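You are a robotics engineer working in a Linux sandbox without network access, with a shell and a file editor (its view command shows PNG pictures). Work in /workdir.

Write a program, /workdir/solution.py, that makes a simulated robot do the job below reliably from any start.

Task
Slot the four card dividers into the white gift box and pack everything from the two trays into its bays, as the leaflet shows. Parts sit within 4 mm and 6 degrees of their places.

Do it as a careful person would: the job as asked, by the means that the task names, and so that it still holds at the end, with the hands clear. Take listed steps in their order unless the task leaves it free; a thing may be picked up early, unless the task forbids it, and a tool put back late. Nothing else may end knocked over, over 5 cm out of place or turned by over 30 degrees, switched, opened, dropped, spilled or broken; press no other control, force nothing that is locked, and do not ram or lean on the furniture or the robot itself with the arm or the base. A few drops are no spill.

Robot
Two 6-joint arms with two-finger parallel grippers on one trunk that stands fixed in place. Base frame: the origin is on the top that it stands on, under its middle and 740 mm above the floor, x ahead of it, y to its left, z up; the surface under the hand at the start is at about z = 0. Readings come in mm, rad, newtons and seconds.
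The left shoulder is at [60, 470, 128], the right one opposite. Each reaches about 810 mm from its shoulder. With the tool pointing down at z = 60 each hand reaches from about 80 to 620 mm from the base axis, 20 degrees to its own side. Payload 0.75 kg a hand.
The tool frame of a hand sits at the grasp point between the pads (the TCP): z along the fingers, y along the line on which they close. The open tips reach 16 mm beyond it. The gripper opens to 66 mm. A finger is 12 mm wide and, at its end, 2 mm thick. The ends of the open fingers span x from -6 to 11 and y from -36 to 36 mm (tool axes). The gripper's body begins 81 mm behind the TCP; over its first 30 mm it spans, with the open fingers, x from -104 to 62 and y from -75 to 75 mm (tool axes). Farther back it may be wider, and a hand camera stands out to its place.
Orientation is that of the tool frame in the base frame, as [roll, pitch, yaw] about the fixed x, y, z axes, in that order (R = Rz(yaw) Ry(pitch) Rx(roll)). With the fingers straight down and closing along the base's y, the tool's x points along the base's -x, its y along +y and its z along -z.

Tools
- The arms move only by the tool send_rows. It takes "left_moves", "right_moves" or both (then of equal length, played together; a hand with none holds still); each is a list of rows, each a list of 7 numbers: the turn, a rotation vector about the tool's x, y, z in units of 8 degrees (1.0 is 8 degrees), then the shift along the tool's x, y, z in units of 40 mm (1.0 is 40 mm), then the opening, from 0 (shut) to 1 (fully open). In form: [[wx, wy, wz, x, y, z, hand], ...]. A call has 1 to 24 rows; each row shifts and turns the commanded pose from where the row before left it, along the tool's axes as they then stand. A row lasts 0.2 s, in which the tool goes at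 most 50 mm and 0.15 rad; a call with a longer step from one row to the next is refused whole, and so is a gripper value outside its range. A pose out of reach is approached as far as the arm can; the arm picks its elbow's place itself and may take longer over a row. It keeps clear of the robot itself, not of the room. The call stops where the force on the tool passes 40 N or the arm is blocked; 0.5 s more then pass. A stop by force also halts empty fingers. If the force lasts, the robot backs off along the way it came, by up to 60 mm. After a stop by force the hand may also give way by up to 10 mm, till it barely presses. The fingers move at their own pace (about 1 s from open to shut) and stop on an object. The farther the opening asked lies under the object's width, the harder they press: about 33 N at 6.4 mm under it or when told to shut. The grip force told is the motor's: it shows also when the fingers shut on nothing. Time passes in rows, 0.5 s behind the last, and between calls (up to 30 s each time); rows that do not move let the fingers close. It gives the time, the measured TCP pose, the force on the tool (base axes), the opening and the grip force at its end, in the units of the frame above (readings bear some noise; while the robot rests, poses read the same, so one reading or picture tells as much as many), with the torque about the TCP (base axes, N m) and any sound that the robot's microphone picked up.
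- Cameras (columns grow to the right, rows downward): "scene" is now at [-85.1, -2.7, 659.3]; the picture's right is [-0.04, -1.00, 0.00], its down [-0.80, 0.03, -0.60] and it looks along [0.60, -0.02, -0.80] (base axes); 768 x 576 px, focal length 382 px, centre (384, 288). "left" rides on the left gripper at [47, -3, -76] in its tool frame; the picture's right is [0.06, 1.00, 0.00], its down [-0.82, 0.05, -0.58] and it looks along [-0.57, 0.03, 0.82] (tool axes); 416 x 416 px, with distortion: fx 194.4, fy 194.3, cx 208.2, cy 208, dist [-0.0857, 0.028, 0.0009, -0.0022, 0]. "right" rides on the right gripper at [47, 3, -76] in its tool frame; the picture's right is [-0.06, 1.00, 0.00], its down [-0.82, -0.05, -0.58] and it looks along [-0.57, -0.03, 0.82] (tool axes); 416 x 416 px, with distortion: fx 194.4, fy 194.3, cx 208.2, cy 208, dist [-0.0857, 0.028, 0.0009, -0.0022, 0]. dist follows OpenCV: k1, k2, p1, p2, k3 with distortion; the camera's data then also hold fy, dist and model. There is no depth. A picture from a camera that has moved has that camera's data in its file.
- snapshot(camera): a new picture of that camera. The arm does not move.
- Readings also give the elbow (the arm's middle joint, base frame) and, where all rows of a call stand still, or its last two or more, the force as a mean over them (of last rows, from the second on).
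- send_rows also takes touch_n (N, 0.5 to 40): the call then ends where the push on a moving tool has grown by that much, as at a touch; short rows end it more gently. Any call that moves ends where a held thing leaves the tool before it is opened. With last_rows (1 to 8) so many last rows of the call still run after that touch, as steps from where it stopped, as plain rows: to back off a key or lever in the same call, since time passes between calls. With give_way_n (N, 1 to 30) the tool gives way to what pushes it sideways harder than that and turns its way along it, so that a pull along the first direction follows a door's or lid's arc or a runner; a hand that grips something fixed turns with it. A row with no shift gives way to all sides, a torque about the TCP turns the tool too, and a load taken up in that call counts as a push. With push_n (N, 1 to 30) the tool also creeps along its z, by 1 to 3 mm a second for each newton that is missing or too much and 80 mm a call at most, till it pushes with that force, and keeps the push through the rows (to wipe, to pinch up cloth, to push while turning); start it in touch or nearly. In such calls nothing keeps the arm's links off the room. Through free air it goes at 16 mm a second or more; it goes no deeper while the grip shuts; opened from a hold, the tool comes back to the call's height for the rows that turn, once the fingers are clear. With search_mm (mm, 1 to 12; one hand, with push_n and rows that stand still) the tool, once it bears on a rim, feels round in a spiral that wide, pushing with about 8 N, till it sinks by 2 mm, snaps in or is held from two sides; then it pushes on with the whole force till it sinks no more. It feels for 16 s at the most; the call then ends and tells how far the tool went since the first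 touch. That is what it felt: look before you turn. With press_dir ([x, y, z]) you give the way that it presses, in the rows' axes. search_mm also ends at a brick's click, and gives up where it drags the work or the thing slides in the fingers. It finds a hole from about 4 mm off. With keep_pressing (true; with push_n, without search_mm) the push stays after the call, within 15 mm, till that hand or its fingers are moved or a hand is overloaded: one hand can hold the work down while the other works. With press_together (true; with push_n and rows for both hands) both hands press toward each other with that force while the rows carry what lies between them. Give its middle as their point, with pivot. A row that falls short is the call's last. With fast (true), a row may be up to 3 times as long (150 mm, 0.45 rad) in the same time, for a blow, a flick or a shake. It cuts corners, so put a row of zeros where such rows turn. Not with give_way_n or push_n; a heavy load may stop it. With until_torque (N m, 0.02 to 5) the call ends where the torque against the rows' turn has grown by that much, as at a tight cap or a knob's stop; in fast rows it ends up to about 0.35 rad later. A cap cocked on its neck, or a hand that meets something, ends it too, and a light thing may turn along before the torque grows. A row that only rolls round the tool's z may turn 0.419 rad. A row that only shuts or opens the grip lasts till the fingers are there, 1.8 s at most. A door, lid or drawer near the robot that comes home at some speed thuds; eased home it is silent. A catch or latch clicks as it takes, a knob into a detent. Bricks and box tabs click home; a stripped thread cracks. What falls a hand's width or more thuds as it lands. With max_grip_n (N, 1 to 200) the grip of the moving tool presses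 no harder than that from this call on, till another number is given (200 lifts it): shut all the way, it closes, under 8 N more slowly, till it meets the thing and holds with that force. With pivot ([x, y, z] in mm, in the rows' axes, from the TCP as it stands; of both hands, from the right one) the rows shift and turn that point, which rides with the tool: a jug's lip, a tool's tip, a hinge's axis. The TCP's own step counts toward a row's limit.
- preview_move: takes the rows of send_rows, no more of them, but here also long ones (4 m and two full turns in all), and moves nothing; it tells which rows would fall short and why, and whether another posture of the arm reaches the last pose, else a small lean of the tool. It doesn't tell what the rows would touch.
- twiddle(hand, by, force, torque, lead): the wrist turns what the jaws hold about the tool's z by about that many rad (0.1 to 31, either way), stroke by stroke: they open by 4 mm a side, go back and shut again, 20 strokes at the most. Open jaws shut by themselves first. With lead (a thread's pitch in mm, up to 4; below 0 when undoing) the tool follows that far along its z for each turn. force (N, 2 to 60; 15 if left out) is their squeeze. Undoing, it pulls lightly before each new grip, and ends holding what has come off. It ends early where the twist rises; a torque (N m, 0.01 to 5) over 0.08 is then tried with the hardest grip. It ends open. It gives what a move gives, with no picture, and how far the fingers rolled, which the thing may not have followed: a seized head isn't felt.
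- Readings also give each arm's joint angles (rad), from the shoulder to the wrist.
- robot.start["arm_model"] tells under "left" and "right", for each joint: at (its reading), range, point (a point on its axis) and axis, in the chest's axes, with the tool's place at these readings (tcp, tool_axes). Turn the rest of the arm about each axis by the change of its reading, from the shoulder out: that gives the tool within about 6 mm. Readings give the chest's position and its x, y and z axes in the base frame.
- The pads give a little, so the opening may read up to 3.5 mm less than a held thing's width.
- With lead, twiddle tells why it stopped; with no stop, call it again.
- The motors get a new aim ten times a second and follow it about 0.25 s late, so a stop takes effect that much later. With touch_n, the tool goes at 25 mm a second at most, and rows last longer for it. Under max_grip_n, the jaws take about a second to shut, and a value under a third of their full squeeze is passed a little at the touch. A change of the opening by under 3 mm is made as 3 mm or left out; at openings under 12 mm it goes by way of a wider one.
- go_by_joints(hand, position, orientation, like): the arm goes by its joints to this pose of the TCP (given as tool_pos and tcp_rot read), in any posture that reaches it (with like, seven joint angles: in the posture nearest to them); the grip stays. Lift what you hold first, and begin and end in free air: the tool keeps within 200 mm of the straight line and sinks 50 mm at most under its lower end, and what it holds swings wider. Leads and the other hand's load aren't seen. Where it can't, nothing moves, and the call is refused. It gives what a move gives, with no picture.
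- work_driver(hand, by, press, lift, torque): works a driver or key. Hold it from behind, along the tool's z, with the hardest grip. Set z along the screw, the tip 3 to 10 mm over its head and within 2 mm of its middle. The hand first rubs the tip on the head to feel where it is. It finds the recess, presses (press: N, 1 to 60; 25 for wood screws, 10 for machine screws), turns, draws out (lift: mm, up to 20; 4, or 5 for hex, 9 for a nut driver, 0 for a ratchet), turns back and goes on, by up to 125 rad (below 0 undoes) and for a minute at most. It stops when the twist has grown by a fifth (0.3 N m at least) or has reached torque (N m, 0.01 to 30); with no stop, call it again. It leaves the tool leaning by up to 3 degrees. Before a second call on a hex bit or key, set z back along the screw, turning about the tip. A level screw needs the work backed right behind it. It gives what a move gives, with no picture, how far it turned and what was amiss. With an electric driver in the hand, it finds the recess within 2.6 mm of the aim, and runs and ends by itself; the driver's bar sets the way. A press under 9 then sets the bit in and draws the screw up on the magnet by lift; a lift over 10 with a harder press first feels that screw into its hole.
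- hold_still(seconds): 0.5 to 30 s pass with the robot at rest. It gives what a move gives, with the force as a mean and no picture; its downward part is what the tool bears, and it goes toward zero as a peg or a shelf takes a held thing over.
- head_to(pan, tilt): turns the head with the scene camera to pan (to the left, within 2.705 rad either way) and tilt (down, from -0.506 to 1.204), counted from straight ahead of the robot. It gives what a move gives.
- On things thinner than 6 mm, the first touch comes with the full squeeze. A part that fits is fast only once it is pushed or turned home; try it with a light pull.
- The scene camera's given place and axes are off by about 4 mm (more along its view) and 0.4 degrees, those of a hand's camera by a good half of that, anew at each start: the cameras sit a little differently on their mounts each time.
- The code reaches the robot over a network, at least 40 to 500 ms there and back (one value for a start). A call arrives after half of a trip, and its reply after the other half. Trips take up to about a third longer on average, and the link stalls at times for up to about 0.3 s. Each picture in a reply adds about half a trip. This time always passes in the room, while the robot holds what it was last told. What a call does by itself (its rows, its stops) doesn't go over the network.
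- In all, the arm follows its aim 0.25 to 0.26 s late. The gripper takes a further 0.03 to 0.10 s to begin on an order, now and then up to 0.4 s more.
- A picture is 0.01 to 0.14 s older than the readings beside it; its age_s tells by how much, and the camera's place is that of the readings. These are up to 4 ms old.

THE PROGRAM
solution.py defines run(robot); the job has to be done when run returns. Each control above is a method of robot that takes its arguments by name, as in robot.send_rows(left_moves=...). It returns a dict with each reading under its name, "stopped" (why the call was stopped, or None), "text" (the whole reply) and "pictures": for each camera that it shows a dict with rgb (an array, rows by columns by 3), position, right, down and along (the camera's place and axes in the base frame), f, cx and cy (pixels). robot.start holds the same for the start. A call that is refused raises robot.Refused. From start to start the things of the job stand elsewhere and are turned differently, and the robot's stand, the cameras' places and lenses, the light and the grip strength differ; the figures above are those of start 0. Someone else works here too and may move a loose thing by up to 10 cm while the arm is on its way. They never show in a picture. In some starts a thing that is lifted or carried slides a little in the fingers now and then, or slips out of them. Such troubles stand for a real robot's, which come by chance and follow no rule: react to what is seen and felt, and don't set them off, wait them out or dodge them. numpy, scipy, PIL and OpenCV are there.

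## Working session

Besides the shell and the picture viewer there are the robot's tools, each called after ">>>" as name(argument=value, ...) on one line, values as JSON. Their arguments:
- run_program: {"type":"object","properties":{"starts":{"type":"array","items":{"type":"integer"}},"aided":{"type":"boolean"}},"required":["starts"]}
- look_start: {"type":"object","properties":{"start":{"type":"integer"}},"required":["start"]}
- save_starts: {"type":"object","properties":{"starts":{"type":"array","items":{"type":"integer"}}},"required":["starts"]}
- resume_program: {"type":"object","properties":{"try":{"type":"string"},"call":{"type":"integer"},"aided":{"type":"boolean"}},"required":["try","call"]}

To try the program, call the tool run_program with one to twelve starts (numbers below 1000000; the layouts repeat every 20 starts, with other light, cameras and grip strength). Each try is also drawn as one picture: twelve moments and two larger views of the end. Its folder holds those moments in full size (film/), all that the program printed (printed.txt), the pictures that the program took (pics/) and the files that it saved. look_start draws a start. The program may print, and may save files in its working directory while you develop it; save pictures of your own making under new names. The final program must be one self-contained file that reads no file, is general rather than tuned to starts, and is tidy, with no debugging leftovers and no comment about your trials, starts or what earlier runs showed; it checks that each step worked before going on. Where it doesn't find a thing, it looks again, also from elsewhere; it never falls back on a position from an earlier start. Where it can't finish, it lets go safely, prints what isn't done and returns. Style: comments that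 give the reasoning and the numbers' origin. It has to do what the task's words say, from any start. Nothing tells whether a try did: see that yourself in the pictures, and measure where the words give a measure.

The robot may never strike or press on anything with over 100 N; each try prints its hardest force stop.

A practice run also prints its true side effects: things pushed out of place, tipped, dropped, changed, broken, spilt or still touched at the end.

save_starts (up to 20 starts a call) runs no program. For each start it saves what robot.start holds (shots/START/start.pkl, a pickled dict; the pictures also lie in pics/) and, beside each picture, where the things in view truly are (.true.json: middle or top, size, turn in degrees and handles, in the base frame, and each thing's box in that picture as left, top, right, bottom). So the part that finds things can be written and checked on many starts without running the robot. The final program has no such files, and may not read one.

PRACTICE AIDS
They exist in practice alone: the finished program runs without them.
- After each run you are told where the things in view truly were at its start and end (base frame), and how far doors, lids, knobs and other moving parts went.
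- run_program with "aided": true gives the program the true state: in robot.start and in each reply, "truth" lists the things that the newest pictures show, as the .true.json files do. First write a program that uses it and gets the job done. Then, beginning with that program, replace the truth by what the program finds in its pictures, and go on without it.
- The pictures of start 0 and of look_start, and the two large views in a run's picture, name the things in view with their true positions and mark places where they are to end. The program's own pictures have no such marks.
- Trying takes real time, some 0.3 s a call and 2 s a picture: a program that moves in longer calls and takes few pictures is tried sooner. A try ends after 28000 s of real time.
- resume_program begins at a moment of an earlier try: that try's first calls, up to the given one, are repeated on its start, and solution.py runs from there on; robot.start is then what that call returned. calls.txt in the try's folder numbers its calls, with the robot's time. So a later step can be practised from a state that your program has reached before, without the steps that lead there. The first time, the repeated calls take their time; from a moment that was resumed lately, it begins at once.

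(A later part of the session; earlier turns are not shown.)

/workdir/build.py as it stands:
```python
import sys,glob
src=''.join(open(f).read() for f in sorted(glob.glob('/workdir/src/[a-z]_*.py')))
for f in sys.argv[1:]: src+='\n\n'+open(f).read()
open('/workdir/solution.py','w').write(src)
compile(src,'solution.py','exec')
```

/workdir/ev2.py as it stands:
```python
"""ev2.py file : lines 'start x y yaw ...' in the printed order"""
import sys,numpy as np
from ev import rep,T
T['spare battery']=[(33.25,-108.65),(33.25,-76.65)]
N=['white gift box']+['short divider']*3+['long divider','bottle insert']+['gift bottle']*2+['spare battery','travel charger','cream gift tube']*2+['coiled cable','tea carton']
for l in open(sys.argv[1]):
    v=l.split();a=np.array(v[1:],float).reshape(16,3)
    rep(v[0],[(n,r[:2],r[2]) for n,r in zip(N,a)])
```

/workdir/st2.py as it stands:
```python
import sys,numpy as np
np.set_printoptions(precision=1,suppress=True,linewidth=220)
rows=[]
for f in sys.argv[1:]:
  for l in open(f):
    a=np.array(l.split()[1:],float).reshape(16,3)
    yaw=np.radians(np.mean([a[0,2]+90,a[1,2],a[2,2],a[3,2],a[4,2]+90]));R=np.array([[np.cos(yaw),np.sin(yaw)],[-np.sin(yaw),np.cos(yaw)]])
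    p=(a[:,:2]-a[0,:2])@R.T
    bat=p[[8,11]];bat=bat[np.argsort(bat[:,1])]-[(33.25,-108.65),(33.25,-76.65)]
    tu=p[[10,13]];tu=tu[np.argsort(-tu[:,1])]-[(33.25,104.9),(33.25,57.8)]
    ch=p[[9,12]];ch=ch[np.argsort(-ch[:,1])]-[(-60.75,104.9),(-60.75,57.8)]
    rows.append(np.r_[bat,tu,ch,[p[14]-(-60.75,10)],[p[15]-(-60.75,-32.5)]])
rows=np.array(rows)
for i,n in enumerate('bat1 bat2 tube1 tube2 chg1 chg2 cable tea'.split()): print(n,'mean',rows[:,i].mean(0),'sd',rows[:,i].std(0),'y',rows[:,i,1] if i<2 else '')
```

```bash
cd /workdir; sed -n 1,100p src/c_things.py; sed -n 74,165p src/i_plan.py; grep -h "PLACED tube" -B1 runs/053_start*/log.txt | grep -v "^--" | cut -c1-140
```

```text
# ----------------------------------------------------------------------------
# The kit. Sizes are measured from close pictures. Each frame has its origin in the middle of
# the thing's underside, with the axes it has in the packed box: x to the back, y to the left.
# ----------------------------------------------------------------------------
WHITE, BOARD, CARD, BLACK = (235, 230, 220), (255, 246, 230), (215, 185, 140), (45, 43, 40)
BOX_X, BOX_Y, RIM, WALL = 95.0, 129.5, 62.0, 2.5
FLOOR = 4.0                                   # of the box and of the trays
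SLOTS_Y, SLOT_X = (81.3, 34.3, -56.8), -27.5  # the middles between the pairs of guide ribs
CARD_TOP = FLOOR + 36
HOLES = (-16.1, 16.1)                         # of the insert
RACK_PITCH = 32.3                             # from one divider to the next, on their tray
LEAFLET = 500.0                               # its stand begins behind the trays, this far from the robot


def box_shape():
    x, y = BOX_X - WALL, BOX_Y - WALL
    solids = [block((-x, x), (-y, y), (0, FLOOR), (205, 198, 185), spacing=20)]
    for s in (-1, 1):
        solids += [block((s * x, s * BOX_X), (-BOX_Y, BOX_Y), (0, RIM), BOARD),
                   block((-BOX_X, BOX_X), (s * y, s * BOX_Y), (0, RIM), BOARD)]
        for k in (-1, 1):
            solids += [block((s * x, s * (x - 3)), (slot + 2.4 * k, slot + 4.8 * k), (FLOOR, CARD_TOP), WHITE)
                       for slot in SLOTS_Y]
            solids.append(block((SLOT_X + 2.4 * k, SLOT_X + 4.8 * k), (s * y, s * (y - 3)), (FLOOR, CARD_TOP), WHITE))
    return Shape(solids)


def tray_shape(with_rack=False):
    """The rack holds each of the four dividers between two pairs of low posts."""
    solids = [block((-139, 139), (-139, 139), (0, FLOOR), (98, 88, 78), spacing=20)]
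    for s in (-1, 1):
        solids += [block((s * 133.2, s * 140), (-137, 137), (0, 11), (92, 64, 45), 2, 4),
                   block((-137, 137), (s * 133.2, s * 140), (0, 11), (92, 64, 45), 2, 4)]
        solids += [block((x + 2 * s, x + 6 * s), (y - 6, y + 6), (FLOOR, 16), (92, 64, 45), spacing=4)
                   for x in 115 - RACK_PITCH * np.arange(4 * with_rack) for y in (62, -73)]
    return Shape(solids)


def short_divider_shape():
    """It has a notch from above, with a flared mouth, where the long divider crosses."""
    solids = [block((-91.3, 91.3), (-1.5, 1.5), (0, 18), CARD)]
    for s in (-1, 1):
        side = [(s * 91.3, 1), (s * 91.3, 36), (SLOT_X + s * 2.2, 1), (SLOT_X + s * 2.2, 33), (SLOT_X + s * 3.9, 36)]
        solids.append(Solid([(x, y, z) for x, z in side for y in (-1.5, 1.5)], CARD))
    return Shape(solids, tolerance=0.07)


def long_divider_shape():
    """It has three slits from below."""
    ends = [126] + [slot + s * 2.2 for slot in SLOTS_Y for s in (1, -1)] + [-126]
    return Shape([block((-1.5, 1.5), (-126, 126), (18, 36), CARD)]
                 + [block((-1.5, 1.5), ends[i:i + 2], (0, 35), CARD) for i in (0, 2, 4, 6)], tolerance=0.07)


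TUBE_AXIS = pose(1.3, 0, 10.2, pitch=4.9)  # as it lies, it slopes down from the cap to the crimp


def tube_shape():
    profiles = [(-56, 11), (-55.3, 11.7), (-38.2, 11.7), (-37, 11.2)], [(-37, 11.2), (-34.2, 12.05)]
    cap, shoulder = ([(x, u, v) for x, r in profile for u, v in ring(r, r)] for profile in profiles)
    crimp = list(itertools.product([56], (-19.7, 19.7), (-0.2, 0.2)))
    return Shape([Solid(apply(TUBE_AXIS, cap), BLACK), Solid(apply(TUBE_AXIS, shoulder + crimp), WHITE)])


def cable_shape():
    """An oval coil of twelve pieces with a black strap across it. As a spiral, it is thicker on one side."""
    def section(turn):
        way = np.array([np.cos(turn), np.sin(turn)])
        outer, inner = (27.5, 18.5) * way + (0, 1), (20, 12) * way + (0.5, -1)
        return [(*spot, z) for side, top in ((outer, outer - way), (inner, inner + way))
                for spot, z in ((top, 1), (side, 3), (side, 14.5), (top, 16.5))]
    coil = [Solid(section(k * np.pi / 6) + section((k + 1) * np.pi / 6), (225, 218, 198)) for k in range(12)]
    return Shape(coil + [block((-4.9, 4.9), (-19.3, 19.3), (0.7, 17.3), BLACK, 2)])


def brick(length, width, height, colour, round_off=0.0):
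    return block((-length / 2, length / 2), (-width / 2, width / 2), (0, height), colour, round_off)


def towel_shape():
    towel = brick(108, 40.6, 18, (255, 250, 240), 4)
    band = [(x, y * 1.01, z * 1.01) for x in (-12, 12) for _, y, z in towel.points]
    return Shape([towel, Solid(band, (210, 168, 110))])


SHAPES = {
    'box': box_shape(),
    'tray': tray_shape(),
    'tray with rack': tray_shape(with_rack=True),
    'short divider': short_divider_shape(),
    'long divider': long_divider_shape(),
    'tube': tube_shape(),
    'charger': Shape([brick(48, 32.3, 24, WHITE, 2.1)]),
    # The insert's two holes are drawn as dark discs.
    'insert': Shape([brick(54, 66, 30, (215, 188, 140))]
                    + [turned([(15.5, 29), (15.5, 30.1)], (95, 75, 50), y) for y in HOLES]),
    'dental kit': Shape([brick(112, 27, 16.5, (88, 150, 130))]),
    'comb': Shape([brick(112, 27, 16.5, (215, 135, 150))]),
LET_GO = 4.0  # the fingers open this much wider than a thing to let go of it
AJAR = 4.0    # the opening for pressing on a thing's top
SNUG = (*DIVIDERS, 'insert', 'bottle')  # these have about 1 mm of play in their places
TALL = ('battery',)                     # this would topple if drawn by its top
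UPPER = ('towel',)                      # and this, when it is drawn, takes the cartons under it along
# The cable is let go beside its place by what it drifts as it sinks flat, and a tube clear of the back ribs.
OFFSETS = {'cable': (0, 1.5), 'tube': (-0.5, 0.5)}
# Bare table that both hands reach, and beside that, where one of them can lean far to both sides.
SPARE_SPOTS = [(135, 0), (115, 0), (95, 0), (115, 75), (115, -75), (95, 75), (95, -75)]
TURNING_SPOTS = [[(110, 220 * side), (125, 170 * side), (55, 200 * side)] for side in (1, -1)]


def levelled(thing):
    """A thing's pose without a slight tilt, which the pads will take out."""
    T = thing.pose
    return T if tilt_of(T) > 7 else pose(*thing.middle, yaw_of(T)) @ inv(pose(*thing.shape.middle))


def room(world, thing, T, opening):
    """The gap between a hand at a pose and all but the thing that it handles."""
    hand = hand_bodies(T, opening)
    return gap(hand, world.bodies(thing), min(6.0, *(lowest(*body) for body in hand)))


def reaches(arm, T, rise, spare=1.0):
    """Whether a hand gets to a pose and to one above it, its wrist unwound. Plans keep some reach spare."""
    def easy(X):
        in_range = arm.stretch(X) < 591 - 7 * spare and arm.has_room(X)
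        q = arm.joints_for(X, margin=0.1 + 0.1 * spare) if in_range else None
        if q is None or abs(q[3]) > 1.5 or q[4] < 0.25:  # a nearly straight wrist would whirl round
            return False
        trunk = [(MAST, pose()), (SHOULDER, arm.foot)]
        return X[0, 3] > 220 or gap(hand_bodies(arm.chain(q)[0], OPEN), trunk) > 2 + 6 * spare

    return abs(yaw_of(T @ DOWN)) < 150 - 10 * spare and easy(raised(T, rise)) and easy(T)


def strain(arm, T):
    """A small cost for a far turned wrist and a far stretched arm."""
    return abs(yaw_of(T @ DOWN)) / 200 + max(0, arm.stretch(T) - 540) / 40


def release_height(world, thing, T, opening, most):
    """How far above a pose the hand has to stay for its fingers to be clear; None if over `most`."""
    def clear(height):
        return room(world, thing, raised(T, height), opening) > 1.0

    low, high = 0.0, most
    if not clear(high):
        return None
    if clear(low):
        return low
    while high - low > 1:
        middle = (low + high) / 2
        low, high = (low, middle) if clear(middle) else (middle, high)
    return high


def clearance(world, thing, T, most):
    """The gap around a thing on its way down to a pose, up to a limit."""
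    return gap([(thing.shape, raised(T, height)) for height in (4, 12, 24, 36)], world.bodies(thing), most)


def neighbours(world, thing, T):
    """The loose things in the box that lie open next to or under a thing at a pose."""
    return [other for other in world.known(thing) if other.holder is world.box and other.kind not in SNUG
            and not other.covered and gap([(thing.shape, T)], [other.body], 6) < 6]


def centred(world, thing, place):
    """Where to let go for a place: up to 2 mm off it, in the middle of the room that ribs and neighbours leave."""
    place = Place(place.holder, place.local @ pose(*OFFSETS.get(thing.kind, (0, 0))))
    # Of a tube, only the corners of the thin crimp come near the ribs.
    for axis in np.eye(3)[int(thing.kind == 'tube'):2] if thing.kind not in SNUG else ():
        others = [other.body for other in world.known(thing) if axis[1] or other.kind in ('box', 'long divider')]
        ways = np.arange(-2, 2.1, 0.5)
        gaps = [gap([(thing.shape, raised(place.pose @ pose(*way * axis), 4))], others, 1.5) for way in ways]
        place = Place(place.holder, place.local @ pose(*ways[np.argmax(gaps - np.abs(ways) / 4)] * axis))
    return place


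def tippings(thing):
    """A thing's poses when tipped up about an edge of its underside, the slightest first, with a cost."""
    shape, options = thing.shape, []
    # Half of the angle at which the thing would topple, and no more than the slope of a finger's back.
    most = np.minimum((25, 20), np.arctan2(shape.high[:2], shape.middle[2]) / DEG / 2) * (thing.kind not in SNUG + TALL)
    for roll, pitch in itertools.product(range(-20, 21, 4), [0] if thing.kind in UPPER else range(-25, 26, 5)):
        if abs(pitch) <= most[0] and abs(roll) <= most[1] and min(abs(roll), abs(pitch)) <= 5:
            X = about((np.sign(pitch) * shape.high[0], -np.sign(roll) * shape.high[1]), pose(pitch=pitch, roll=roll))
            _, aside, rise = apply(X, shape.middle) - shape.middle
            if thing.kind in UPPER:  # it should land right at once, and so is held with its middle over its place
                X = pose(y=-aside) @ X
[390 680s]  follow tube 0.94/108 on 1.00 TRUE [-195.    70.    13.5] yaw -3 tilt 2 est [-194.8   69.2   13.4]
[390 680s] PLACED tube 0.94/108 [ 0.2 -1.   0.  -0.  -0.   0.7]
[458 811s]  follow tube 0.74/108 on 0.75 TRUE [ 31.6 106.8  18.1] yaw 0 tilt 2 est [ 32.2 105.9  17.8]
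[458 811s] PLACED tube 0.74/108 [-1.4 -0.6 -0.1 -0.  -0.2  0.4]
[499 880s]  follow tube 0.60/110 on 0.83 TRUE [31.7 58.7 18.1] yaw 0 tilt 2 est [32.5 58.7 17.9]
[499 880s] PLACED tube 0.60/110 [-1.1  0.3  0.  -0.  -0.1  0.1]
[391 734s]  follow tube 0.94/112 on 1.00 TRUE [-177.6   64.2   13.6] yaw -7 tilt 2 est [-177.8   65.8   13.4]
[391 734s] PLACED tube 0.94/112 [-0.5 -0.2 -0.  -0.   0.   0.3]
[435 814s]  follow tube 0.83/112 on 0.74 TRUE [ 31.4 104.6  17.9] yaw 0 tilt 2 est [ 32.4 104.9  17.8]
[435 814s] PLACED tube 0.83/112 [-1.2 -1.5 -0.1 -0.  -0.2  0.6]
[476 888s]  follow tube 0.74/108 on 0.78 TRUE [31.5 58.1 18.2] yaw 0 tilt 2 est [32.2 58.3 17.9]
[476 888s] PLACED tube 0.74/108 [-1.4 -0.   0.1 -0.  -0.1  0.3]
[410 724s]  follow tube 0.83/87 on 0.72 TRUE [ 30.8 105.2  17.7] yaw 0 tilt 2 est [ 33.  105.8  17.8]
[410 724s] PLACED tube 0.83/87 [-0.6 -0.6 -0.   0.  -0.   0.2]
[454 799s]  follow tube 0.64/110 on 0.74 TRUE [31.9 60.1 17.8] yaw 0 tilt 2 est [32.6 60.3 17.9]
[454 799s] PLACED tube 0.64/110 [-1.   2.   0.1 -0.   0.  -0.4]
[392 668s]  follow tube 0.49/86 on 0.68 TRUE [ 28.8 103.8  18.1] yaw 0 tilt 2 est [ 30.1 104.9  17.8]
[392 668s] PLACED tube 0.49/86 [-3.4 -1.5 -0.1  0.  -0.2  1.3]
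[487 832s]  follow tube 0.54/103 on 0.79 TRUE [31.1 58.  18.3] yaw 0 tilt 2 est [31.8 58.  17.9]
[487 832s] PLACED tube 0.54/103 [-1.7 -0.3  0.   0.  -0.3 -0.2]
[397 694s]  follow tube 0.87/86 on 0.79 TRUE [ 30.8 105.2  18.1] yaw 0 tilt 2 est [ 30.8 105.1  17.8]
[397 694s] PLACED tube 0.87/86 [-2.8 -1.3 -0.   0.  -0.   0.6]
[466 816s]  follow tube 0.79/120 on 0.81 TRUE [32.7 58.1 18.3] yaw 0 tilt 2 est [32.9 58.5 17.9]
[466 816s] PLACED tube 0.79/120 [-0.7  0.2  0.  -0.   0.1  1.2]
[474 744s]  follow tube 0.65/97 on 0.76 TRUE [ 33.5 108.   18.1] yaw -5 tilt 2 est [ 33.9 109.6  17.8]
[474 744s] PLACED tube 0.65/97 [ 0.3  3.2 -0.  -0.  -0.1 -4.7]
[582 934s]  follow tube 0.60/107 on 0.78 TRUE [30.9 56.  18.1] yaw 1 tilt 2 est [31.7 56.7 17.8]
[582 934s] PLACED tube 0.60/107 [-1.9 -1.6 -0.1  0.  -0.2  1.1]
[397 712s]  follow tube 0.95/107 on 1.00 TRUE [-225.6   67.8   13.4] yaw -12 tilt 2 est [-225.3   68.2   13.3]
[397 712s] PLACED tube 0.95/107 [-0.7 -0.6  0.  -0.  -0.1 -0.1]
[439 786s]  follow tube 0.78/102 on 0.80 TRUE [ 32.3 104.5  18. ] yaw 0 tilt 2 est [ 32.2 105.5  17.8]
[439 786s] PLACED tube 0.78/102 [-1.3 -0.9 -0.  -0.  -0.1  0.4]
[485 871s]  follow tube 0.61/104 on 0.77 TRUE [32.3 57.3 18.3] yaw 0 tilt 2 est [33.1 58.  17.8]
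[485 871s] PLACED tube 0.61/104 [-0.5 -0.3 -0.1  0.  -0.2 -0.8]
[396 720s]  follow tube 0.88/109 on 1.00 TRUE [-206.1   41.7   13.7] yaw 1 tilt 2 est [-205.8   41.9   13.6]
[396 720s] PLACED tube 0.88/109 [-0.2  0.1  0.  -0.   0.1 -0.2]
[438 795s]  follow tube 0.60/107 on 0.68 TRUE [ 34.5 105.9  18.3] yaw 0 tilt 2 est [ 33.6 105.5  17.9]
[438 795s] PLACED tube 0.60/107 [ 0.1 -0.9  0.   0.  -0.4  0.4]
[491 885s]  follow tube 0.42/102 on 0.74 TRUE [32.3 62.  18.1] yaw -1 tilt 2 est [32.2 59.4 17.9]
[491 885s] PLACED tube 0.42/102 [-1.4  1.1  0.   0.  -0.2 -4.4]
```

```bash
cd /workdir; export OMP_NUM_THREADS=1 OPENBLAS_NUM_THREADS=1; python3 build.py; python3 t106.py; cp solution.py solution_054.py; rm -rf src_054; cp -r src src_054; grep -c "" solution.py; grep -n -i -E "truth|shim|debug|open\(|np\.load|savez|imwrite" solution.py | head
```

```text
2518
1927:    def is_open(place):
```

>>> run_program(starts=[90,91,92,93,94,95,96,97,98,99])

```text
start 90: the program ran to its end; ended at 2529 s after 1384 calls; force stops 0; side effects: none; picture: runs/054_start90/film.png
truly, at the start (base frame, mm): white gift box middle [323.0, -10.0, 31.0], turned -93.0 degrees; short divider middle [440.0, 284.0, 22.0], turned -89.0 degrees; short divider middle [408.0, 283.0, 22.0], turned -89.0 degrees; short divider middle [376.0, 283.0, 22.0], turned -89.0 degrees; long divider middle [472.0, 284.0, 22.0], turned -89.0 degrees; bottle insert middle [259.0, 194.0, 19.0], turned -89.0 degrees; gift bottle middle [247.0, -376.0, 46.0], turned -93.0 degrees; gift bottle middle [243.0, -436.0, 46.0], turned -93.0 degrees; spare battery middle [283.0, 390.0, 36.0], turned -89.0 degrees; travel charger middle [320.0, 274.0, 16.0], turned -89.0 degrees; cream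 gift tube middle [427.0, -234.0, 18.0], turned -93.0 degrees; spare battery middle [283.0, 332.0, 36.0], turned -89.0 degrees; travel charger middle [256.0, 274.0, 16.0], turned -89.0 degrees; cream gift tube middle [423.0, -298.0, 18.0], turned -93.0 degrees; coiled cable middle [325.0, 194.0, 13.0], turned 1.0 degrees; tea carton middle [317.0, -411.0, 19.0], turned -3.0 degrees
truly, at the end (base frame, mm): white gift box middle [322.0, -9.0, 31.0], turned -93.0 degrees; short divider middle [326.0, 72.0, 22.0], turned -3.0 degrees; short divider middle [324.0, 26.0, 22.0], turned -3.0 degrees; short divider middle [320.0, -66.0, 22.0], turned -3.0 degrees; long divider middle [295.0, -8.0, 22.0], turned -93.0 degrees; bottle insert middle [260.0, -99.0, 19.0], turned -95.0 degrees; gift bottle middle [258.0, -114.0, 46.0], turned -93.0 degrees; gift bottle middle [261.0, -83.0, 46.0], turned -92.0 degrees; spare battery middle [352.0, -88.0, 36.0], turned -93.0 degrees; travel charger middle [265.0, 99.0, 16.0], turned -92.0 degrees; cream gift tube middle [360.0, 94.0, 18.0], turned -92.0 degrees; spare battery middle [351.0, -119.0, 36.0], turned -93.0 degrees; travel charger middle [264.0, 51.0, 16.0], turned -93.0 degrees; cream gift tube middle [356.0, 49.0, 18.0], turned -93.0 degrees; coiled cable middle [262.0, 3.0, 13.0], turned -92.0 degrees; tea carton middle [259.0, -37.0, 19.0], turned -92.0 degrees

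start 91: the program ran to its end; ended at 2638 s after 1380 calls; force stops 0; side effects: none; picture: runs/054_start91/film.png
truly, at the start (base frame, mm): white gift box middle [318.0, -70.0, 31.0], turned -93.0 degrees; short divider middle [440.0, 265.0, 22.0], turned -90.0 degrees; short divider middle [408.0, 265.0, 22.0], turned -90.0 degrees; short divider middle [376.0, 265.0, 22.0], turned -90.0 degrees; long divider middle [473.0, 265.0, 22.0], turned -90.0 degrees; bottle insert middle [258.0, 177.0, 19.0], turned -90.0 degrees; gift bottle middle [249.0, -418.0, 46.0], turned -90.0 degrees; gift bottle middle [249.0, -478.0, 46.0], turned -90.0 degrees; spare battery middle [284.0, 373.0, 36.0], turned -90.0 degrees; travel charger middle [320.0, 257.0, 16.0], turned -90.0 degrees; cream gift tube middle [418.0, -264.0, 18.0], turned -90.0 degrees; spare battery middle [284.0, 315.0, 36.0], turned -90.0 degrees; travel charger middle [256.0, 257.0, 16.0], turned -90.0 degrees; cream gift tube middle [419.0, -328.0, 18.0], turned -90.0 degrees; coiled cable middle [324.0, 177.0, 13.0], turned 0.0 degrees; tea carton middle [321.0, -448.0, 19.0], turned 0.0 degrees
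truly, at the end (base frame, mm): white gift box middle [315.0, -65.0, 31.0], turned -92.0 degrees; short divider middle [318.0, 15.0, 22.0], turned -2.0 degrees; short divider middle [316.0, -32.0, 22.0], turned -2.0 degrees; short divider middle [313.0, -122.0, 22.0], turned -2.0 degrees; long divider middle [287.0, -64.0, 22.0], turned -92.0 degrees; bottle insert middle [250.0, -155.0, 19.0], turned -93.0 degrees; gift bottle middle [248.0, -171.0, 46.0], turned -93.0 degrees; gift bottle middle [251.0, -140.0, 46.0], turned -92.0 degrees; spare battery middle [347.0, -142.0, 36.0], turned -92.0 degrees; travel charger middle [257.0, 41.0, 16.0], turned -92.0 degrees; cream gift tube middle [352.0, 37.0, 18.0], turned -93.0 degrees; spare battery middle [344.0, -174.0, 36.0], turned -92.0 degrees; travel charger middle [256.0, -5.0, 16.0], turned -92.0 degrees; cream gift tube middle [350.0, -8.0, 18.0], turned -92.0 degrees; coiled cable middle [255.0, -53.0, 13.0], turned -92.0 degrees; tea carton middle [254.0, -94.0, 19.0], turned -92.0 degrees

start 92: the program ran to its end; ended at 2302 s after 1377 calls; force stops 0; side effects: none; picture: runs/054_start92/film.png
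truly, at the start (base frame, mm): white gift box middle [316.0, -52.0, 31.0], turned -95.0 degrees; short divider middle [440.0, 265.0, 22.0], turned -90.0 degrees; short divider middle [408.0, 265.0, 22.0], turned -90.0 degrees; short divider middle [376.0, 265.0, 22.0], turned -90.0 degrees; long divider middle [473.0, 265.0, 22.0], turned -90.0 degrees; bottle insert middle [258.0, 177.0, 19.0], turned -90.0 degrees; gift bottle middle [258.0, -400.0, 46.0], turned -87.0 degrees; gift bottle middle [261.0, -460.0, 46.0], turned -87.0 degrees; spare battery middle [284.0, 373.0, 36.0], turned -90.0 degrees; travel charger middle [320.0, 257.0, 16.0], turned -90.0 degrees; cream gift tube middle [421.0, -239.0, 18.0], turned -87.0 degrees; spare battery middle [284.0, 315.0, 36.0], turned -90.0 degrees; travel charger middle [256.0, 257.0, 16.0], turned -90.0 degrees; cream gift tube middle [424.0, -303.0, 18.0], turned -87.0 degrees; coiled cable middle [324.0, 177.0, 13.0], turned 0.0 degrees; tea carton middle [332.0, -426.0, 19.0], turned 3.0 degrees
truly, at the end (base frame, mm): white gift box middle [318.0, -51.0, 31.0], turned -95.0 degrees; short divider middle [325.0, 29.0, 22.0], turned -5.0 degrees; short divider middle [321.0, -18.0, 22.0], turned -5.0 degrees; short divider middle [313.0, -108.0, 22.0], turned -5.0 degrees; long divider middle [290.0, -49.0, 22.0], turned -95.0 degrees; bottle insert middle [250.0, -138.0, 19.0], turned -97.0 degrees; gift bottle middle [247.0, -153.0, 46.0], turned -95.0 degrees; gift bottle middle [252.0, -122.0, 46.0], turned -95.0 degrees; spare battery middle [344.0, -130.0, 36.0], turned -95.0 degrees; travel charger middle [267.0, 60.0, 16.0], turned -95.0 degrees; cream gift tube middle [361.0, 52.0, 18.0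], turned -94.0 degrees; spare battery middle [342.0, -161.0, 36.0], turned -95.0 degrees; travel charger middle [262.0, 11.0, 16.0], turned -95.0 degrees; cream gift tube middle [356.0, 5.0, 18.0], turned -95.0 degrees; coiled cable middle [258.0, -37.0, 13.0], turned -94.0 degrees; tea carton middle [253.0, -76.0, 19.0], turned -95.0 degrees

start 93: the program ran to its end; ended at 2734 s after 1474 calls; force stops 0; side effects: none; picture: runs/054_start93/film.png
truly, at the start (base frame, mm): white gift box middle [337.0, -51.0, 31.0], turned -87.0 degrees; short divider middle [439.0, 263.0, 22.0], turned -89.0 degrees; short divider middle [407.0, 262.0, 22.0], turned -89.0 degrees; short divider middle [375.0, 261.0, 22.0], turned -89.0 degrees; long divider middle [471.0, 263.0, 22.0], turned -89.0 degrees; bottle insert middle [259.0, 171.0, 19.0], turned -89.0 degrees; gift bottle middle [246.0, -393.0, 46.0], turned -90.0 degrees; gift bottle middle [246.0, -453.0, 46.0], turned -90.0 degrees; spare battery middle [280.0, 367.0, 36.0], turned -89.0 degrees; travel charger middle [319.0, 252.0, 16.0], turned -89.0 degrees; cream gift tube middle [418.0, -241.0, 18.0], turned -90.0 degrees; spare battery middle [282.0, 309.0, 36.0], turned -89.0 degrees; travel charger middle [255.0, 251.0, 16.0], turned -89.0 degrees; cream gift tube middle [417.0, -305.0, 18.0], turned -90.0 degrees; coiled cable middle [325.0, 172.0, 13.0], turned 1.0 degrees; tea carton middle [318.0, -424.0, 19.0], turned 0.0 degrees
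truly, at the end (base frame, mm): white gift box middle [349.0, -46.0, 31.0], turned -86.0 degrees; short divider middle [343.0, 34.0, 22.0], turned 5.0 degrees; short divider middle [346.0, -12.0, 22.0], turned 4.0 degrees; short divider middle [353.0, -103.0, 22.0], turned 5.0 degrees; long divider middle [322.0, -49.0, 22.0], turned -86.0 degrees; bottle insert middle [297.0, -143.0, 19.0], turned -86.0 degrees; gift bottle middle [298.0, -160.0, 46.0], turned -85.0 degrees; gift bottle middle [295.0, -128.0, 46.0], turned -81.0 degrees; spare battery middle [388.0, -120.0, 36.0], turned -85.0 degrees; travel charger middle [281.0, 53.0, 16.0], turned -84.0 degrees; cream gift tube middle [372.0, 61.0, 18.0], turned -85.0 degrees; spare battery middle [390.0, -152.0, 36.0], turned -85.0 degrees; travel charger middle [283.0, 6.0, 16.0], turned -85.0 degrees; cream gift tube middle [377.0, 14.0, 18.0], turned -84.0 degrees; coiled cable middle [286.0, -40.0, 13.0], turned -82.0 degrees; tea carton middle [291.0, -81.0, 19.0], turned -86.0 degrees

start 94: the program ran to its end; ended at 2535 s after 1473 calls; force stops 0; side effects: none; picture: runs/054_start94/film.png
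truly, at the start (base frame, mm): white gift box middle [325.0, -40.0, 31.0], turned -82.0 degrees; short divider middle [440.0, 265.0, 22.0], turned -90.0 degrees; short divider middle [408.0, 265.0, 22.0], turned -90.0 degrees; short divider middle [376.0, 265.0, 22.0], turned -90.0 degrees; long divider middle [473.0, 265.0, 22.0], turned -90.0 degrees; bottle insert middle [258.0, 177.0, 19.0], turned -90.0 degrees; gift bottle middle [260.0, -390.0, 46.0], turned -90.0 degrees; gift bottle middle [260.0, -450.0, 46.0], turned -90.0 degrees; spare battery middle [284.0, 373.0, 36.0], turned -90.0 degrees; travel charger middle [320.0, 257.0, 16.0], turned -90.0 degrees; cream gift tube middle [431.0, -237.0, 18.0], turned -90.0 degrees; spare battery middle [284.0, 315.0, 36.0], turned -90.0 degrees; travel charger middle [256.0, 257.0, 16.0], turned -90.0 degrees; cream gift tube middle [431.0, -301.0, 18.0], turned -90.0 degrees; coiled cable middle [324.0, 177.0, 13.0], turned 0.0 degrees; tea carton middle [332.0, -420.0, 19.0], turned 0.0 degrees
truly, at the end (base frame, mm): white gift box middle [323.0, -32.0, 31.0], turned -82.0 degrees; short divider middle [312.0, 48.0, 22.0], turned 8.0 degrees; short divider middle [318.0, 3.0, 22.0], turned 8.0 degrees; short divider middle [331.0, -88.0, 22.0], turned 8.0 degrees; long divider middle [296.0, -35.0, 22.0], turned -82.0 degrees; bottle insert middle [277.0, -131.0, 19.0], turned -83.0 degrees; gift bottle middle [279.0, -147.0, 46.0], turned -82.0 degrees; gift bottle middle [275.0, -116.0, 46.0], turned -82.0 degrees; spare battery middle [367.0, -102.0, 36.0], turned -82.0 degrees; travel charger middle [250.0, 63.0, 16.0], turned -82.0 degrees; cream gift tube middle [340.0, 77.0, 18.0], turned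 -82.0 degrees; spare battery middle [371.0, -134.0, 36.0], turned -82.0 degrees; travel charger middle [256.0, 17.0, 16.0], turned -82.0 degrees; cream gift tube middle [347.0, 29.0, 18.0], turned -82.0 degrees; coiled cable middle [262.0, -31.0, 13.0], turned -83.0 degrees; tea carton middle [267.0, -72.0, 19.0], turned -81.0 degrees

start 95: the program ran to its end; ended at 2228 s after 1441 calls; force stops 0; side effects: none; picture: runs/054_start95/film.png
truly, at the start (base frame, mm): white gift box middle [314.0, -81.0, 31.0], turned -88.0 degrees; short divider middle [436.0, 250.0, 22.0], turned -92.0 degrees; short divider middle [404.0, 252.0, 22.0], turned -92.0 degrees; short divider middle [372.0, 253.0, 22.0], turned -92.0 degrees; long divider middle [469.0, 249.0, 22.0], turned -92.0 degrees; bottle insert middle [250.0, 170.0, 19.0], turned -92.0 degrees; gift bottle middle [250.0, -424.0, 46.0], turned -90.0 degrees; gift bottle middle [250.0, -484.0, 46.0], turned -90.0 degrees; spare battery middle [285.0, 365.0, 36.0], turned -92.0 degrees; travel charger middle [316.0, 247.0, 16.0], turned -92.0 degrees; cream gift tube middle [420.0, -271.0, 18.0], turned -90.0 degrees; spare battery middle [282.0, 307.0, 36.0], turned -92.0 degrees; travel charger middle [252.0, 250.0, 16.0], turned -92.0 degrees; cream gift tube middle [420.0, -335.0, 18.0], turned -90.0 degrees; coiled cable middle [316.0, 167.0, 13.0], turned -2.0 degrees; tea carton middle [322.0, -454.0, 19.0], turned 0.0 degrees
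truly, at the end (base frame, mm): white gift box middle [312.0, -76.0, 31.0], turned -88.0 degrees; short divider middle [308.0, 5.0, 22.0], turned 2.0 degrees; short divider middle [310.0, -41.0, 22.0], turned 2.0 degrees; short divider middle [314.0, -132.0, 22.0], turned 2.0 degrees; long divider middle [284.0, -77.0, 22.0], turned -87.0 degrees; bottle insert middle [256.0, -171.0, 19.0], turned -88.0 degrees; gift bottle middle [256.0, -188.0, 46.0], turned -78.0 degrees; gift bottle middle [255.0, -155.0, 46.0], turned -88.0 degrees; spare battery middle [349.0, -151.0, 36.0], turned -88.0 degrees; travel charger middle [245.0, 27.0, 16.0], turned -89.0 degrees; cream gift tube middle [340.0, 30.0, 18.0], turned -88.0 degrees; spare battery middle [349.0, -183.0, 36.0], turned -88.0 degrees; travel charger middle [248.0, -20.0, 16.0], turned -87.0 degrees; cream gift tube middle [342.0, -17.0, 18.0], turned -87.0 degrees; coiled cable middle [251.0, -68.0, 13.0], turned -88.0 degrees; tea carton middle [253.0, -109.0, 19.0], turned -88.0 degrees

start 96: the program ran to its end; ended at 2095 s after 1330 calls; force stops 0; side effects: none; picture: runs/054_start96/film.png
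truly, at the start (base frame, mm): white gift box middle [313.0, -51.0, 31.0], turned -90.0 degrees; short divider middle [440.0, 265.0, 22.0], turned -90.0 degrees; short divider middle [408.0, 265.0, 22.0], turned -90.0 degrees; short divider middle [376.0, 265.0, 22.0], turned -90.0 degrees; long divider middle [473.0, 265.0, 22.0], turned -90.0 degrees; bottle insert middle [258.0, 177.0, 19.0], turned -90.0 degrees; gift bottle middle [246.0, -384.0, 46.0], turned -91.0 degrees; gift bottle middle [244.0, -444.0, 46.0], turned -91.0 degrees; spare battery middle [284.0, 373.0, 36.0], turned -90.0 degrees; travel charger middle [320.0, 257.0, 16.0], turned -90.0 degrees; cream gift tube middle [419.0, -235.0, 18.0], turned -91.0 degrees; spare battery middle [284.0, 315.0, 36.0], turned -90.0 degrees; travel charger middle [256.0, 257.0, 16.0], turned -90.0 degrees; cream gift tube middle [418.0, -299.0, 18.0], turned -91.0 degrees; coiled cable middle [324.0, 177.0, 13.0], turned 0.0 degrees; tea carton middle [317.0, -416.0, 19.0], turned -1.0 degrees
truly, at the end (base frame, mm): white gift box middle [312.0, -49.0, 31.0], turned -90.0 degrees; short divider middle [311.0, 32.0, 22.0], turned 0.0 degrees; short divider middle [311.0, -15.0, 22.0], turned 0.0 degrees; short divider middle [312.0, -106.0, 22.0], turned 0.0 degrees; long divider middle [284.0, -49.0, 22.0], turned -90.0 degrees; bottle insert middle [253.0, -142.0, 19.0], turned -91.0 degrees; gift bottle middle [253.0, -157.0, 46.0], turned -90.0 degrees; gift bottle middle [253.0, -126.0, 46.0], turned -90.0 degrees; spare battery middle [346.0, -125.0, 36.0], turned -90.0 degrees; travel charger middle [250.0, 55.0, 16.0], turned -89.0 degrees; cream gift tube middle [342.0, 56.0, 18.0],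 turned -89.0 degrees; spare battery middle [346.0, -156.0, 36.0], turned -90.0 degrees; travel charger middle [250.0, 8.0, 16.0], turned -90.0 degrees; cream gift tube middle [343.0, 10.0, 18.0], turned -89.0 degrees; coiled cable middle [252.0, -41.0, 13.0], turned -91.0 degrees; tea carton middle [251.0, -81.0, 19.0], turned -90.0 degrees

start 97: the program ran to its end; ended at 2171 s after 1317 calls; force stops 0; side effects: none; picture: runs/054_start97/film.png
truly, at the start (base frame, mm): white gift box middle [289.0, -51.0, 31.0], turned -87.0 degrees; short divider middle [438.0, 280.0, 22.0], turned -90.0 degrees; short divider middle [406.0, 280.0, 22.0], turned -90.0 degrees; short divider middle [374.0, 281.0, 22.0], turned -90.0 degrees; long divider middle [471.0, 280.0, 22.0], turned -90.0 degrees; bottle insert middle [255.0, 194.0, 19.0], turned -90.0 degrees; gift bottle middle [247.0, -407.0, 46.0], turned -91.0 degrees; gift bottle middle [246.0, -467.0, 46.0], turned -91.0 degrees; spare battery middle [283.0, 389.0, 36.0], turned -90.0 degrees; travel charger middle [318.0, 273.0, 16.0], turned -90.0 degrees; cream gift tube middle [420.0, -256.0, 18.0], turned -91.0 degrees; spare battery middle [282.0, 331.0, 36.0], turned -90.0 degrees; travel charger middle [254.0, 274.0, 16.0], turned -90.0 degrees; cream gift tube middle [419.0, -320.0, 18.0], turned -91.0 degrees; coiled cable middle [321.0, 193.0, 13.0], turned 0.0 degrees; tea carton middle [319.0, -438.0, 19.0], turned -1.0 degrees
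truly, at the end (base frame, mm): white gift box middle [285.0, -50.0, 31.0], turned -86.0 degrees; short divider middle [280.0, 31.0, 22.0], turned 4.0 degrees; short divider middle [283.0, -17.0, 22.0], turned 4.0 degrees; short divider middle [288.0, -107.0, 22.0], turned 4.0 degrees; long divider middle [257.0, -52.0, 22.0], turned -86.0 degrees; bottle insert middle [231.0, -146.0, 19.0], turned -88.0 degrees; gift bottle middle [232.0, -162.0, 46.0], turned -86.0 degrees; gift bottle middle [231.0, -131.0, 46.0], turned -86.0 degrees; spare battery middle [323.0, -125.0, 36.0], turned -86.0 degrees; travel charger middle [218.0, 50.0, 16.0], turned -86.0 degrees; cream gift tube middle [309.0, 56.0, 18.0], turned -86.0 degrees; spare battery middle [325.0, -156.0, 36.0], turned -86.0 degrees; travel charger middle [220.0, 4.0, 16.0], turned -87.0 degrees; cream gift tube middle [313.0, 10.0, 18.0], turned -86.0 degrees; coiled cable middle [225.0, -44.0, 13.0], turned -87.0 degrees; tea carton middle [224.0, -87.0, 19.0], turned -87.0 degrees

start 98: the program ran to its end; ended at 2861 s after 1357 calls; force stops 0; side effects: none; picture: runs/054_start98/film.png
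truly, at the start (base frame, mm): white gift box middle [329.0, -79.0, 31.0], turned -89.0 degrees; short divider middle [434.0, 257.0, 22.0], turned -91.0 degrees; short divider middle [402.0, 257.0, 22.0], turned -91.0 degrees; short divider middle [370.0, 258.0, 22.0], turned -91.0 degrees; long divider middle [466.0, 256.0, 22.0], turned -91.0 degrees; bottle insert middle [250.0, 172.0, 19.0], turned -91.0 degrees; gift bottle middle [249.0, -415.0, 46.0], turned -93.0 degrees; gift bottle middle [245.0, -475.0, 46.0], turned -93.0 degrees; spare battery middle [280.0, 368.0, 36.0], turned -91.0 degrees; travel charger middle [314.0, 251.0, 16.0], turned -91.0 degrees; cream gift tube middle [428.0, -273.0, 18.0], turned -93.0 degrees; spare battery middle [279.0, 310.0, 36.0], turned -91.0 degrees; travel charger middle [250.0, 252.0, 16.0], turned -91.0 degrees; cream gift tube middle [424.0, -337.0, 18.0], turned -93.0 degrees; coiled cable middle [316.0, 171.0, 13.0], turned -1.0 degrees; tea carton middle [319.0, -450.0, 19.0], turned -3.0 degrees
truly, at the end (base frame, mm): white gift box middle [328.0, -81.0, 31.0], turned -88.0 degrees; short divider middle [326.0, 0.0, 22.0], turned 2.0 degrees; short divider middle [327.0, -47.0, 22.0], turned 2.0 degrees; short divider middle [329.0, -138.0, 22.0], turned 1.0 degrees; long divider middle [300.0, -82.0, 22.0], turned -88.0 degrees; bottle insert middle [270.0, -175.0, 19.0], turned -89.0 degrees; gift bottle middle [271.0, -190.0, 46.0], turned -89.0 degrees; gift bottle middle [270.0, -159.0, 46.0], turned -89.0 degrees; spare battery middle [363.0, -155.0, 36.0], turned -88.0 degrees; travel charger middle [265.0, 22.0, 16.0], turned -87.0 degrees; cream gift tube middle [358.0, 26.0, 18.0],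 turned -88.0 degrees; spare battery middle [363.0, -188.0, 36.0], turned -89.0 degrees; travel charger middle [267.0, -25.0, 16.0], turned -89.0 degrees; cream gift tube middle [359.0, -20.0, 18.0], turned -89.0 degrees; coiled cable middle [268.0, -72.0, 13.0], turned -89.0 degrees; tea carton middle [268.0, -115.0, 19.0], turned -89.0 degrees

start 99: the program ran to its end; ended at 2639 s after 1384 calls; force stops 0; side effects: none; picture: runs/054_start99/film.png
truly, at the start (base frame, mm): white gift box middle [378.0, -17.0, 31.0], turned -98.0 degrees; short divider middle [430.0, 288.0, 22.0], turned -88.0 degrees; short divider middle [398.0, 287.0, 22.0], turned -88.0 degrees; short divider middle [367.0, 286.0, 22.0], turned -88.0 degrees; long divider middle [463.0, 289.0, 22.0], turned -88.0 degrees; bottle insert middle [251.0, 194.0, 19.0], turned -88.0 degrees; gift bottle middle [255.0, -389.0, 46.0], turned -88.0 degrees; gift bottle middle [258.0, -449.0, 46.0], turned -88.0 degrees; spare battery middle [271.0, 391.0, 36.0], turned -88.0 degrees; travel charger middle [311.0, 276.0, 16.0], turned -88.0 degrees; cream gift tube middle [420.0, -230.0, 18.0], turned -88.0 degrees; spare battery middle [273.0, 333.0, 36.0], turned -88.0 degrees; travel charger middle [247.0, 274.0, 16.0], turned -88.0 degrees; cream gift tube middle [422.0, -294.0, 18.0], turned -88.0 degrees; coiled cable middle [317.0, 196.0, 13.0], turned 2.0 degrees; tea carton middle [328.0, -417.0, 19.0], turned 2.0 degrees
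truly, at the end (base frame, mm): white gift box middle [378.0, -13.0, 31.0], turned -98.0 degrees; short divider middle [390.0, 67.0, 22.0], turned -8.0 degrees; short divider middle [383.0, 21.0, 22.0], turned -8.0 degrees; short divider middle [370.0, -69.0, 22.0], turned -8.0 degrees; long divider middle [351.0, -9.0, 22.0], turned -98.0 degrees; bottle insert middle [305.0, -96.0, 19.0], turned -100.0 degrees; gift bottle middle [302.0, -111.0, 46.0], turned -98.0 degrees; gift bottle middle [309.0, -80.0, 46.0], turned -98.0 degrees; spare battery middle [399.0, -94.0, 36.0], turned -98.0 degrees; travel charger middle [334.0, 99.0, 16.0], turned -98.0 degrees; cream gift tube middle [425.0, 86.0, 18.0], turned -98.0 degrees; spare battery middle [395.0, -123.0, 36.0], turned -98.0 degrees; travel charger middle [326.0, 53.0, 16.0], turned -98.0 degrees; cream gift tube middle [418.0, 40.0, 18.0], turned -97.0 degrees; coiled cable middle [320.0, 7.0, 13.0], turned -97.0 degrees; tea carton middle [314.0, -35.0, 19.0], turned -98.0 degrees
```

```bash
cd /workdir; export OMP_NUM_THREADS=1 OPENBLAS_NUM_THREADS=1; head -2 end045.txt
cat > end054.txt <<'E'
90 322 -9 -93 326 72 -3 324 26 -3 320 -66 -3 295 -8 -93 260 -99 -95 258 -114 -93 261 -83 -92 352 -88 -93 265 99 -92 360 94 -92 351 -119 -93 264 51 -93 356 49 -93 262 3 -92 259 -37 -92
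91 315 -65 -92 318 15 -2 316 -32 -2 313 -122 -2 287 -64 -92 250 -155 -93 248 -171 -93 251 -140 -92 347 -142 -92 257 41 -92 352 37 -93 344 -174 -92 256 -5 -92 350 -8 -92 255 -53 -92 254 -94 -92
92 318 -51 -95 325 29 -5 321 -18 -5 313 -108 -5 290 -49 -95 250 -138 -97 247 -153 -95 252 -122 -95 344 -130 -95 267 60 -95 361 52 -94 342 -161 -95 262 11 -95 356 5 -95 258 -37 -94 253 -76 -95
93 349 -46 -86 343 34 5 346 -12 4 353 -103 5 322 -49 -86 297 -143 -86 298 -160 -85 295 -128 -81 388 -120 -85 281 53 -84 372 61 -85 390 -152 -85 283 6 -85 377 14 -84 286 -40 -82 291 -81 -86
94 323 -32 -82 312 48 8 318 3 8 331 -88 8 296 -35 -82 277 -131 -83 279 -147 -82 275 -116 -82 367 -102 -82 250 63 -82 340 77 -82 371 -134 -82 256 17 -82 347 29 -82 262 -31 -83 267 -72 -81
95 312 -76 -88 308 5 2 310 -41 2 314 -132 2 284 -77 -87 256 -171 -88 256 -188 -78 255 -155 -88 349 -151 -88 245 27 -89 340 30 -88 349 -183 -88 248 -20 -87 342 -17 -87 251 -68 -88 253 -109 -88
96 312 -49 -90 311 32 0 311 -15 0 312 -106 0 284 -49 -90 253 -142 -91 253 -157 -90 253 -126 -90 346 -125 -90 250 55 -89 342 56 -89 346 -156 -90 250 8 -90 343 10 -89 252 -41 -91 251 -81 -90
97 285 -50 -86 280 31 4 283 -17 4 288 -107 4 257 -52 -86 231 -146 -88 232 -162 -86 231 -131 -86 323 -125 -86 218 50 -86 309 56 -86 325 -156 -86 220 4 -87 313 10 -86 225 -44 -87 224 -87 -87
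98 328 -81 -88 326 0 2 327 -47 2 329 -138 1 300 -82 -88 270 -175 -89 271 -190 -89 270 -159 -89 363 -155 -88 265 22 -87 358 26 -88 363 -188 -89 267 -25 -89 359 -20 -89 268 -72 -89 268 -115 -89
99 378 -13 -98 390 67 -8 383 21 -8 370 -69 -8 351 -9 -98 305 -96 -100 302 -111 -98 309 -80 -98 399 -94 -98 334 99 -98 425 86 -98 395 -123 -98 326 53 -98 418 40 -97 320 7 -97 314 -35 -98
E
python3 ev2.py end054.txt; python3 st2.py end054.txt; rm -f v/a.png; python3 endv.py 054; cat meas.py; cat endv.py
```

```text
80 386 -10 -80 371 70 10 379 24 10 396 -66 10 358 -15 -80 343 -112 -79 347 -127 -79 340 -97 -80 432 -80 -80 308 82 -78 398 99 -79 437 -112 -80 315 36 -80 407 53 -81 324 -11 -77 331 -53 -79
81 339 -42 -92 342 39 -2 341 -8 -2 338 -99 -2 312 -41 -92 274 -132 -92 274 -149 -92 275 -116 -93 370 -121 -92 282 64 -91 377 62 -91 370 -156 -92 280 17 -92 373 16 -93 280 -30 -91 277 -70 -92
90 worst 3.7 ins(3.5,-0.5)! bot(2.3,0.5) bot(3.7,-0.5)! bat(1.5,0.3) chg(-1.8,-0.0) tube(-2.3,1.9)!
91 worst 2.6 bot(-2.5,0.5) bat(1.4,0.8) tube(0.2,-1.7) tea(0.8,1.4)
92 worst 2.7 tube(0.6,1.5) tea(-1.8,1.9)
93 worst 2.3 ins(1.6,-0.2) bot(1.4,-1.1) chg(-1.2,-1.0) tube(-2.3,0.1) cab(-1.6,0.7 4°) tea(0.3,1.9)
94 worst 1.8 ins(1.4,1.0) bot(1.2,1.0) bot(1.5,0.0) chg(1.7,-0.7)
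95 worst 2.4 chg(-2.4,0.5) tea(0.6,1.7)
96 worst 3.3 ins(1.8,-0.3) bot(1.8,0.8) bot(1.8,-0.5) bat(0.8,1.7) chg(-1.2,-0.9) tube(-3.2,0.1)! tube(-2.2,1.2) cab(0.8,-2.0)
97 worst 2.7 tube(-1.9,-0.8) tea(-2.7,-0.2)
98 worst 2.2 bot(0.2,1.7) bat(-1.7,0.6) bat(-0.7,1.6) chg(1.6,0.1) tube(-0.3,2.2)
99 worst 2.4 bot(1.7,0.6) bat(-1.1,2.1) chg(1.6,-0.1) cab(0.5,1.7) tea(0.4,1.8)
bat1 mean [-0.2  0.8] sd [0.9 0.7] y [ 0.3  0.7  1.2 -0.2  1.   0.3  1.7  0.1  0.6  2.1]
bat2 mean [0.2 0.3] sd [0.8 0.8] y [-0.7  0.8  0.2 -0.1  1.2  0.3  0.7 -0.8  1.6 -0.6]
tube1 mean [-1.  0.] sd [1.1 0.9] y 
tube2 mean [-1.   0.6] sd [0.7 0.9] y 
chg1 mean [-0.  -0.2] sd [1.4 0.7] y 
chg2 mean [-0.2 -0.2] sd [0.9 0.6] y 
cable mean [ 0.3 -0.1] sd [0.8 1.1] y 
tea mean [-0.4  1.2] sd [1.  0.7] y 
"""meas.py run start pic nsteps : fit camera to box+dividers, then cartons/towels, offline"""
import sys,glob,json,cv2,os,numpy as np
import solution_045 as S
from solution_045 import *
np.set_printoptions(precision=1,suppress=True,linewidth=200)
def load(f):
    d=json.load(open(f[:-4]+'.json'));d['rgb']=cv2.imread(f)[...,::-1].copy();return View(d)
def measure(f,box,n,kinds,draw=False):
    v=load(f);v.tint=np.zeros(3);B=pose(box[0],box[1],0,box[2]+90)
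    parts=[(SHAPES['box'],pose())]+[(SHAPES[k],pose(x,y,FLOOR+z)) for k,x,y,z in PACKING[:n]]
    whole=joined(parts);frame=joined(parts[:5])
    mount=pose(47,3 if 'right' in f else -3,-76);s=1 if 'right' in f else -1
    mount[:3,:3]=Rotation.from_matrix(np.array([[-0.06*s,1,0],[-0.82,-0.05*s,-0.58],[-0.57,-0.03*s,0.82]]).T).as_matrix()
    tool=v.T@inv(mount);v.blinds=hand_bodies(tool,OPEN,FINGER_BLINDS)
    best=None
    for sd in ((5,2),(8,3.5),(10,5)):
        T=B
        for k in (1,0.3): T,m,p=home_in([v],whole,T,[],seen_from(T,tool,spread(sd[0]*k,sd[1]*k)))
        if best is None or m>best[1]: best=T,m,p
    T=best[0];loc=[X for _,X in parts];out={}
    for it in range(3):
        T,m,p=snap([v],frame,T,[(s_,T@X) for (s_,_),X in zip(parts[5:],loc[5:])],seen_from(T,tool,spread(2,0.7)),(3,2.5))
        for i in range(5,n+1):
            sh=parts[i][0];others=[(parts[j][0],T@loc[j]) for j in range(n+1) if j!=i]
            X,mm,pp=max(snaps([v],sh,T@loc[i],others,resting(sh,T@loc[i],1.5,0.8,0.05,0.05),5),key=lambda r:r[1])
            if pp>20 and mm>0.4: loc[i]=inv(T)@X
            out[i]=(mm,pp)
    res=[(PACKING[i-1][0],(loc[i]-parts[i][1])[:2,3],yaw_of(loc[i]),*out[i]) for i in range(5,n+1) if PACKING[i-1][0] in kinds]
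    im=None
    if draw:
        K=4;im=cv2.resize(v.rgb[...,::-1],None,fx=K,fy=K,interpolation=cv2.INTER_CUBIC)
        bodies=[(s_,T@X) for s_,X in parts]
        o=Outline(v,bodies+v.blinds,range(len(bodies)),2)
        for u in o.uv: cv2.circle(im,tuple(int(c) for c in (u+0.5)*K),1,(0,0,255),-1)
        c=((v.project(apply(T,(20,-15,25)))+0.5)*K).astype(int);c=np.clip(c,380,416*K-380)
        im=im[c[1]-380:c[1]+380,c[0]-380:c[0]+380][::-1,::-1]
    return m,res,im
if __name__=='__main__':
    run,start=sys.argv[1:3];box=[list(map(float,l.split()[1:4])) for l in open('end%s.txt'%run) if l.split()[0]==start][0];ims=[]
    for a in sys.argv[3:]:
        pic,n=a.split(':');f=glob.glob('runs/%s_start%s/pics/%s_*.png'%(run,start,pic))[0]
        m,res,im=measure(f,box,int(n),(*CARTONS,'towel','battery'),True);ims.append(im)
        print(pic,'box %.2f'%m,' | '.join('%s %s %.1f° %.2f/%d'%(r[0][:6],*r[1:]) for r in res))
    cv2.imwrite('v/a.png',np.hstack(ims))
"""endv.py run : the last close look into the box of each try"""
import sys,glob,cv2,numpy as np,os
ims=[]
for run in sorted(glob.glob('runs/%s_start*'%sys.argv[1]),key=lambda s:int(s.split('start')[1])):
    fs=sorted(glob.glob(run+'/pics/*_left.png'),key=lambda s:int(os.path.basename(s).split('_')[0]))
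    im=cv2.imread(fs[-2])[::-1,::-1][150:370,90:360];im=cv2.resize(im,None,fx=1.45,fy=1.45,interpolation=cv2.INTER_CUBIC)
    cv2.putText(im,run.split('start')[1],(5,20),0,0.7,(255,255,0),2);ims.append(im)
while len(ims)%4: ims.append(ims[0]*0)
cv2.imwrite('v/a.png',np.vstack([np.hstack(ims[i:i+4]) for i in range(0,len(ims),4)]))
```

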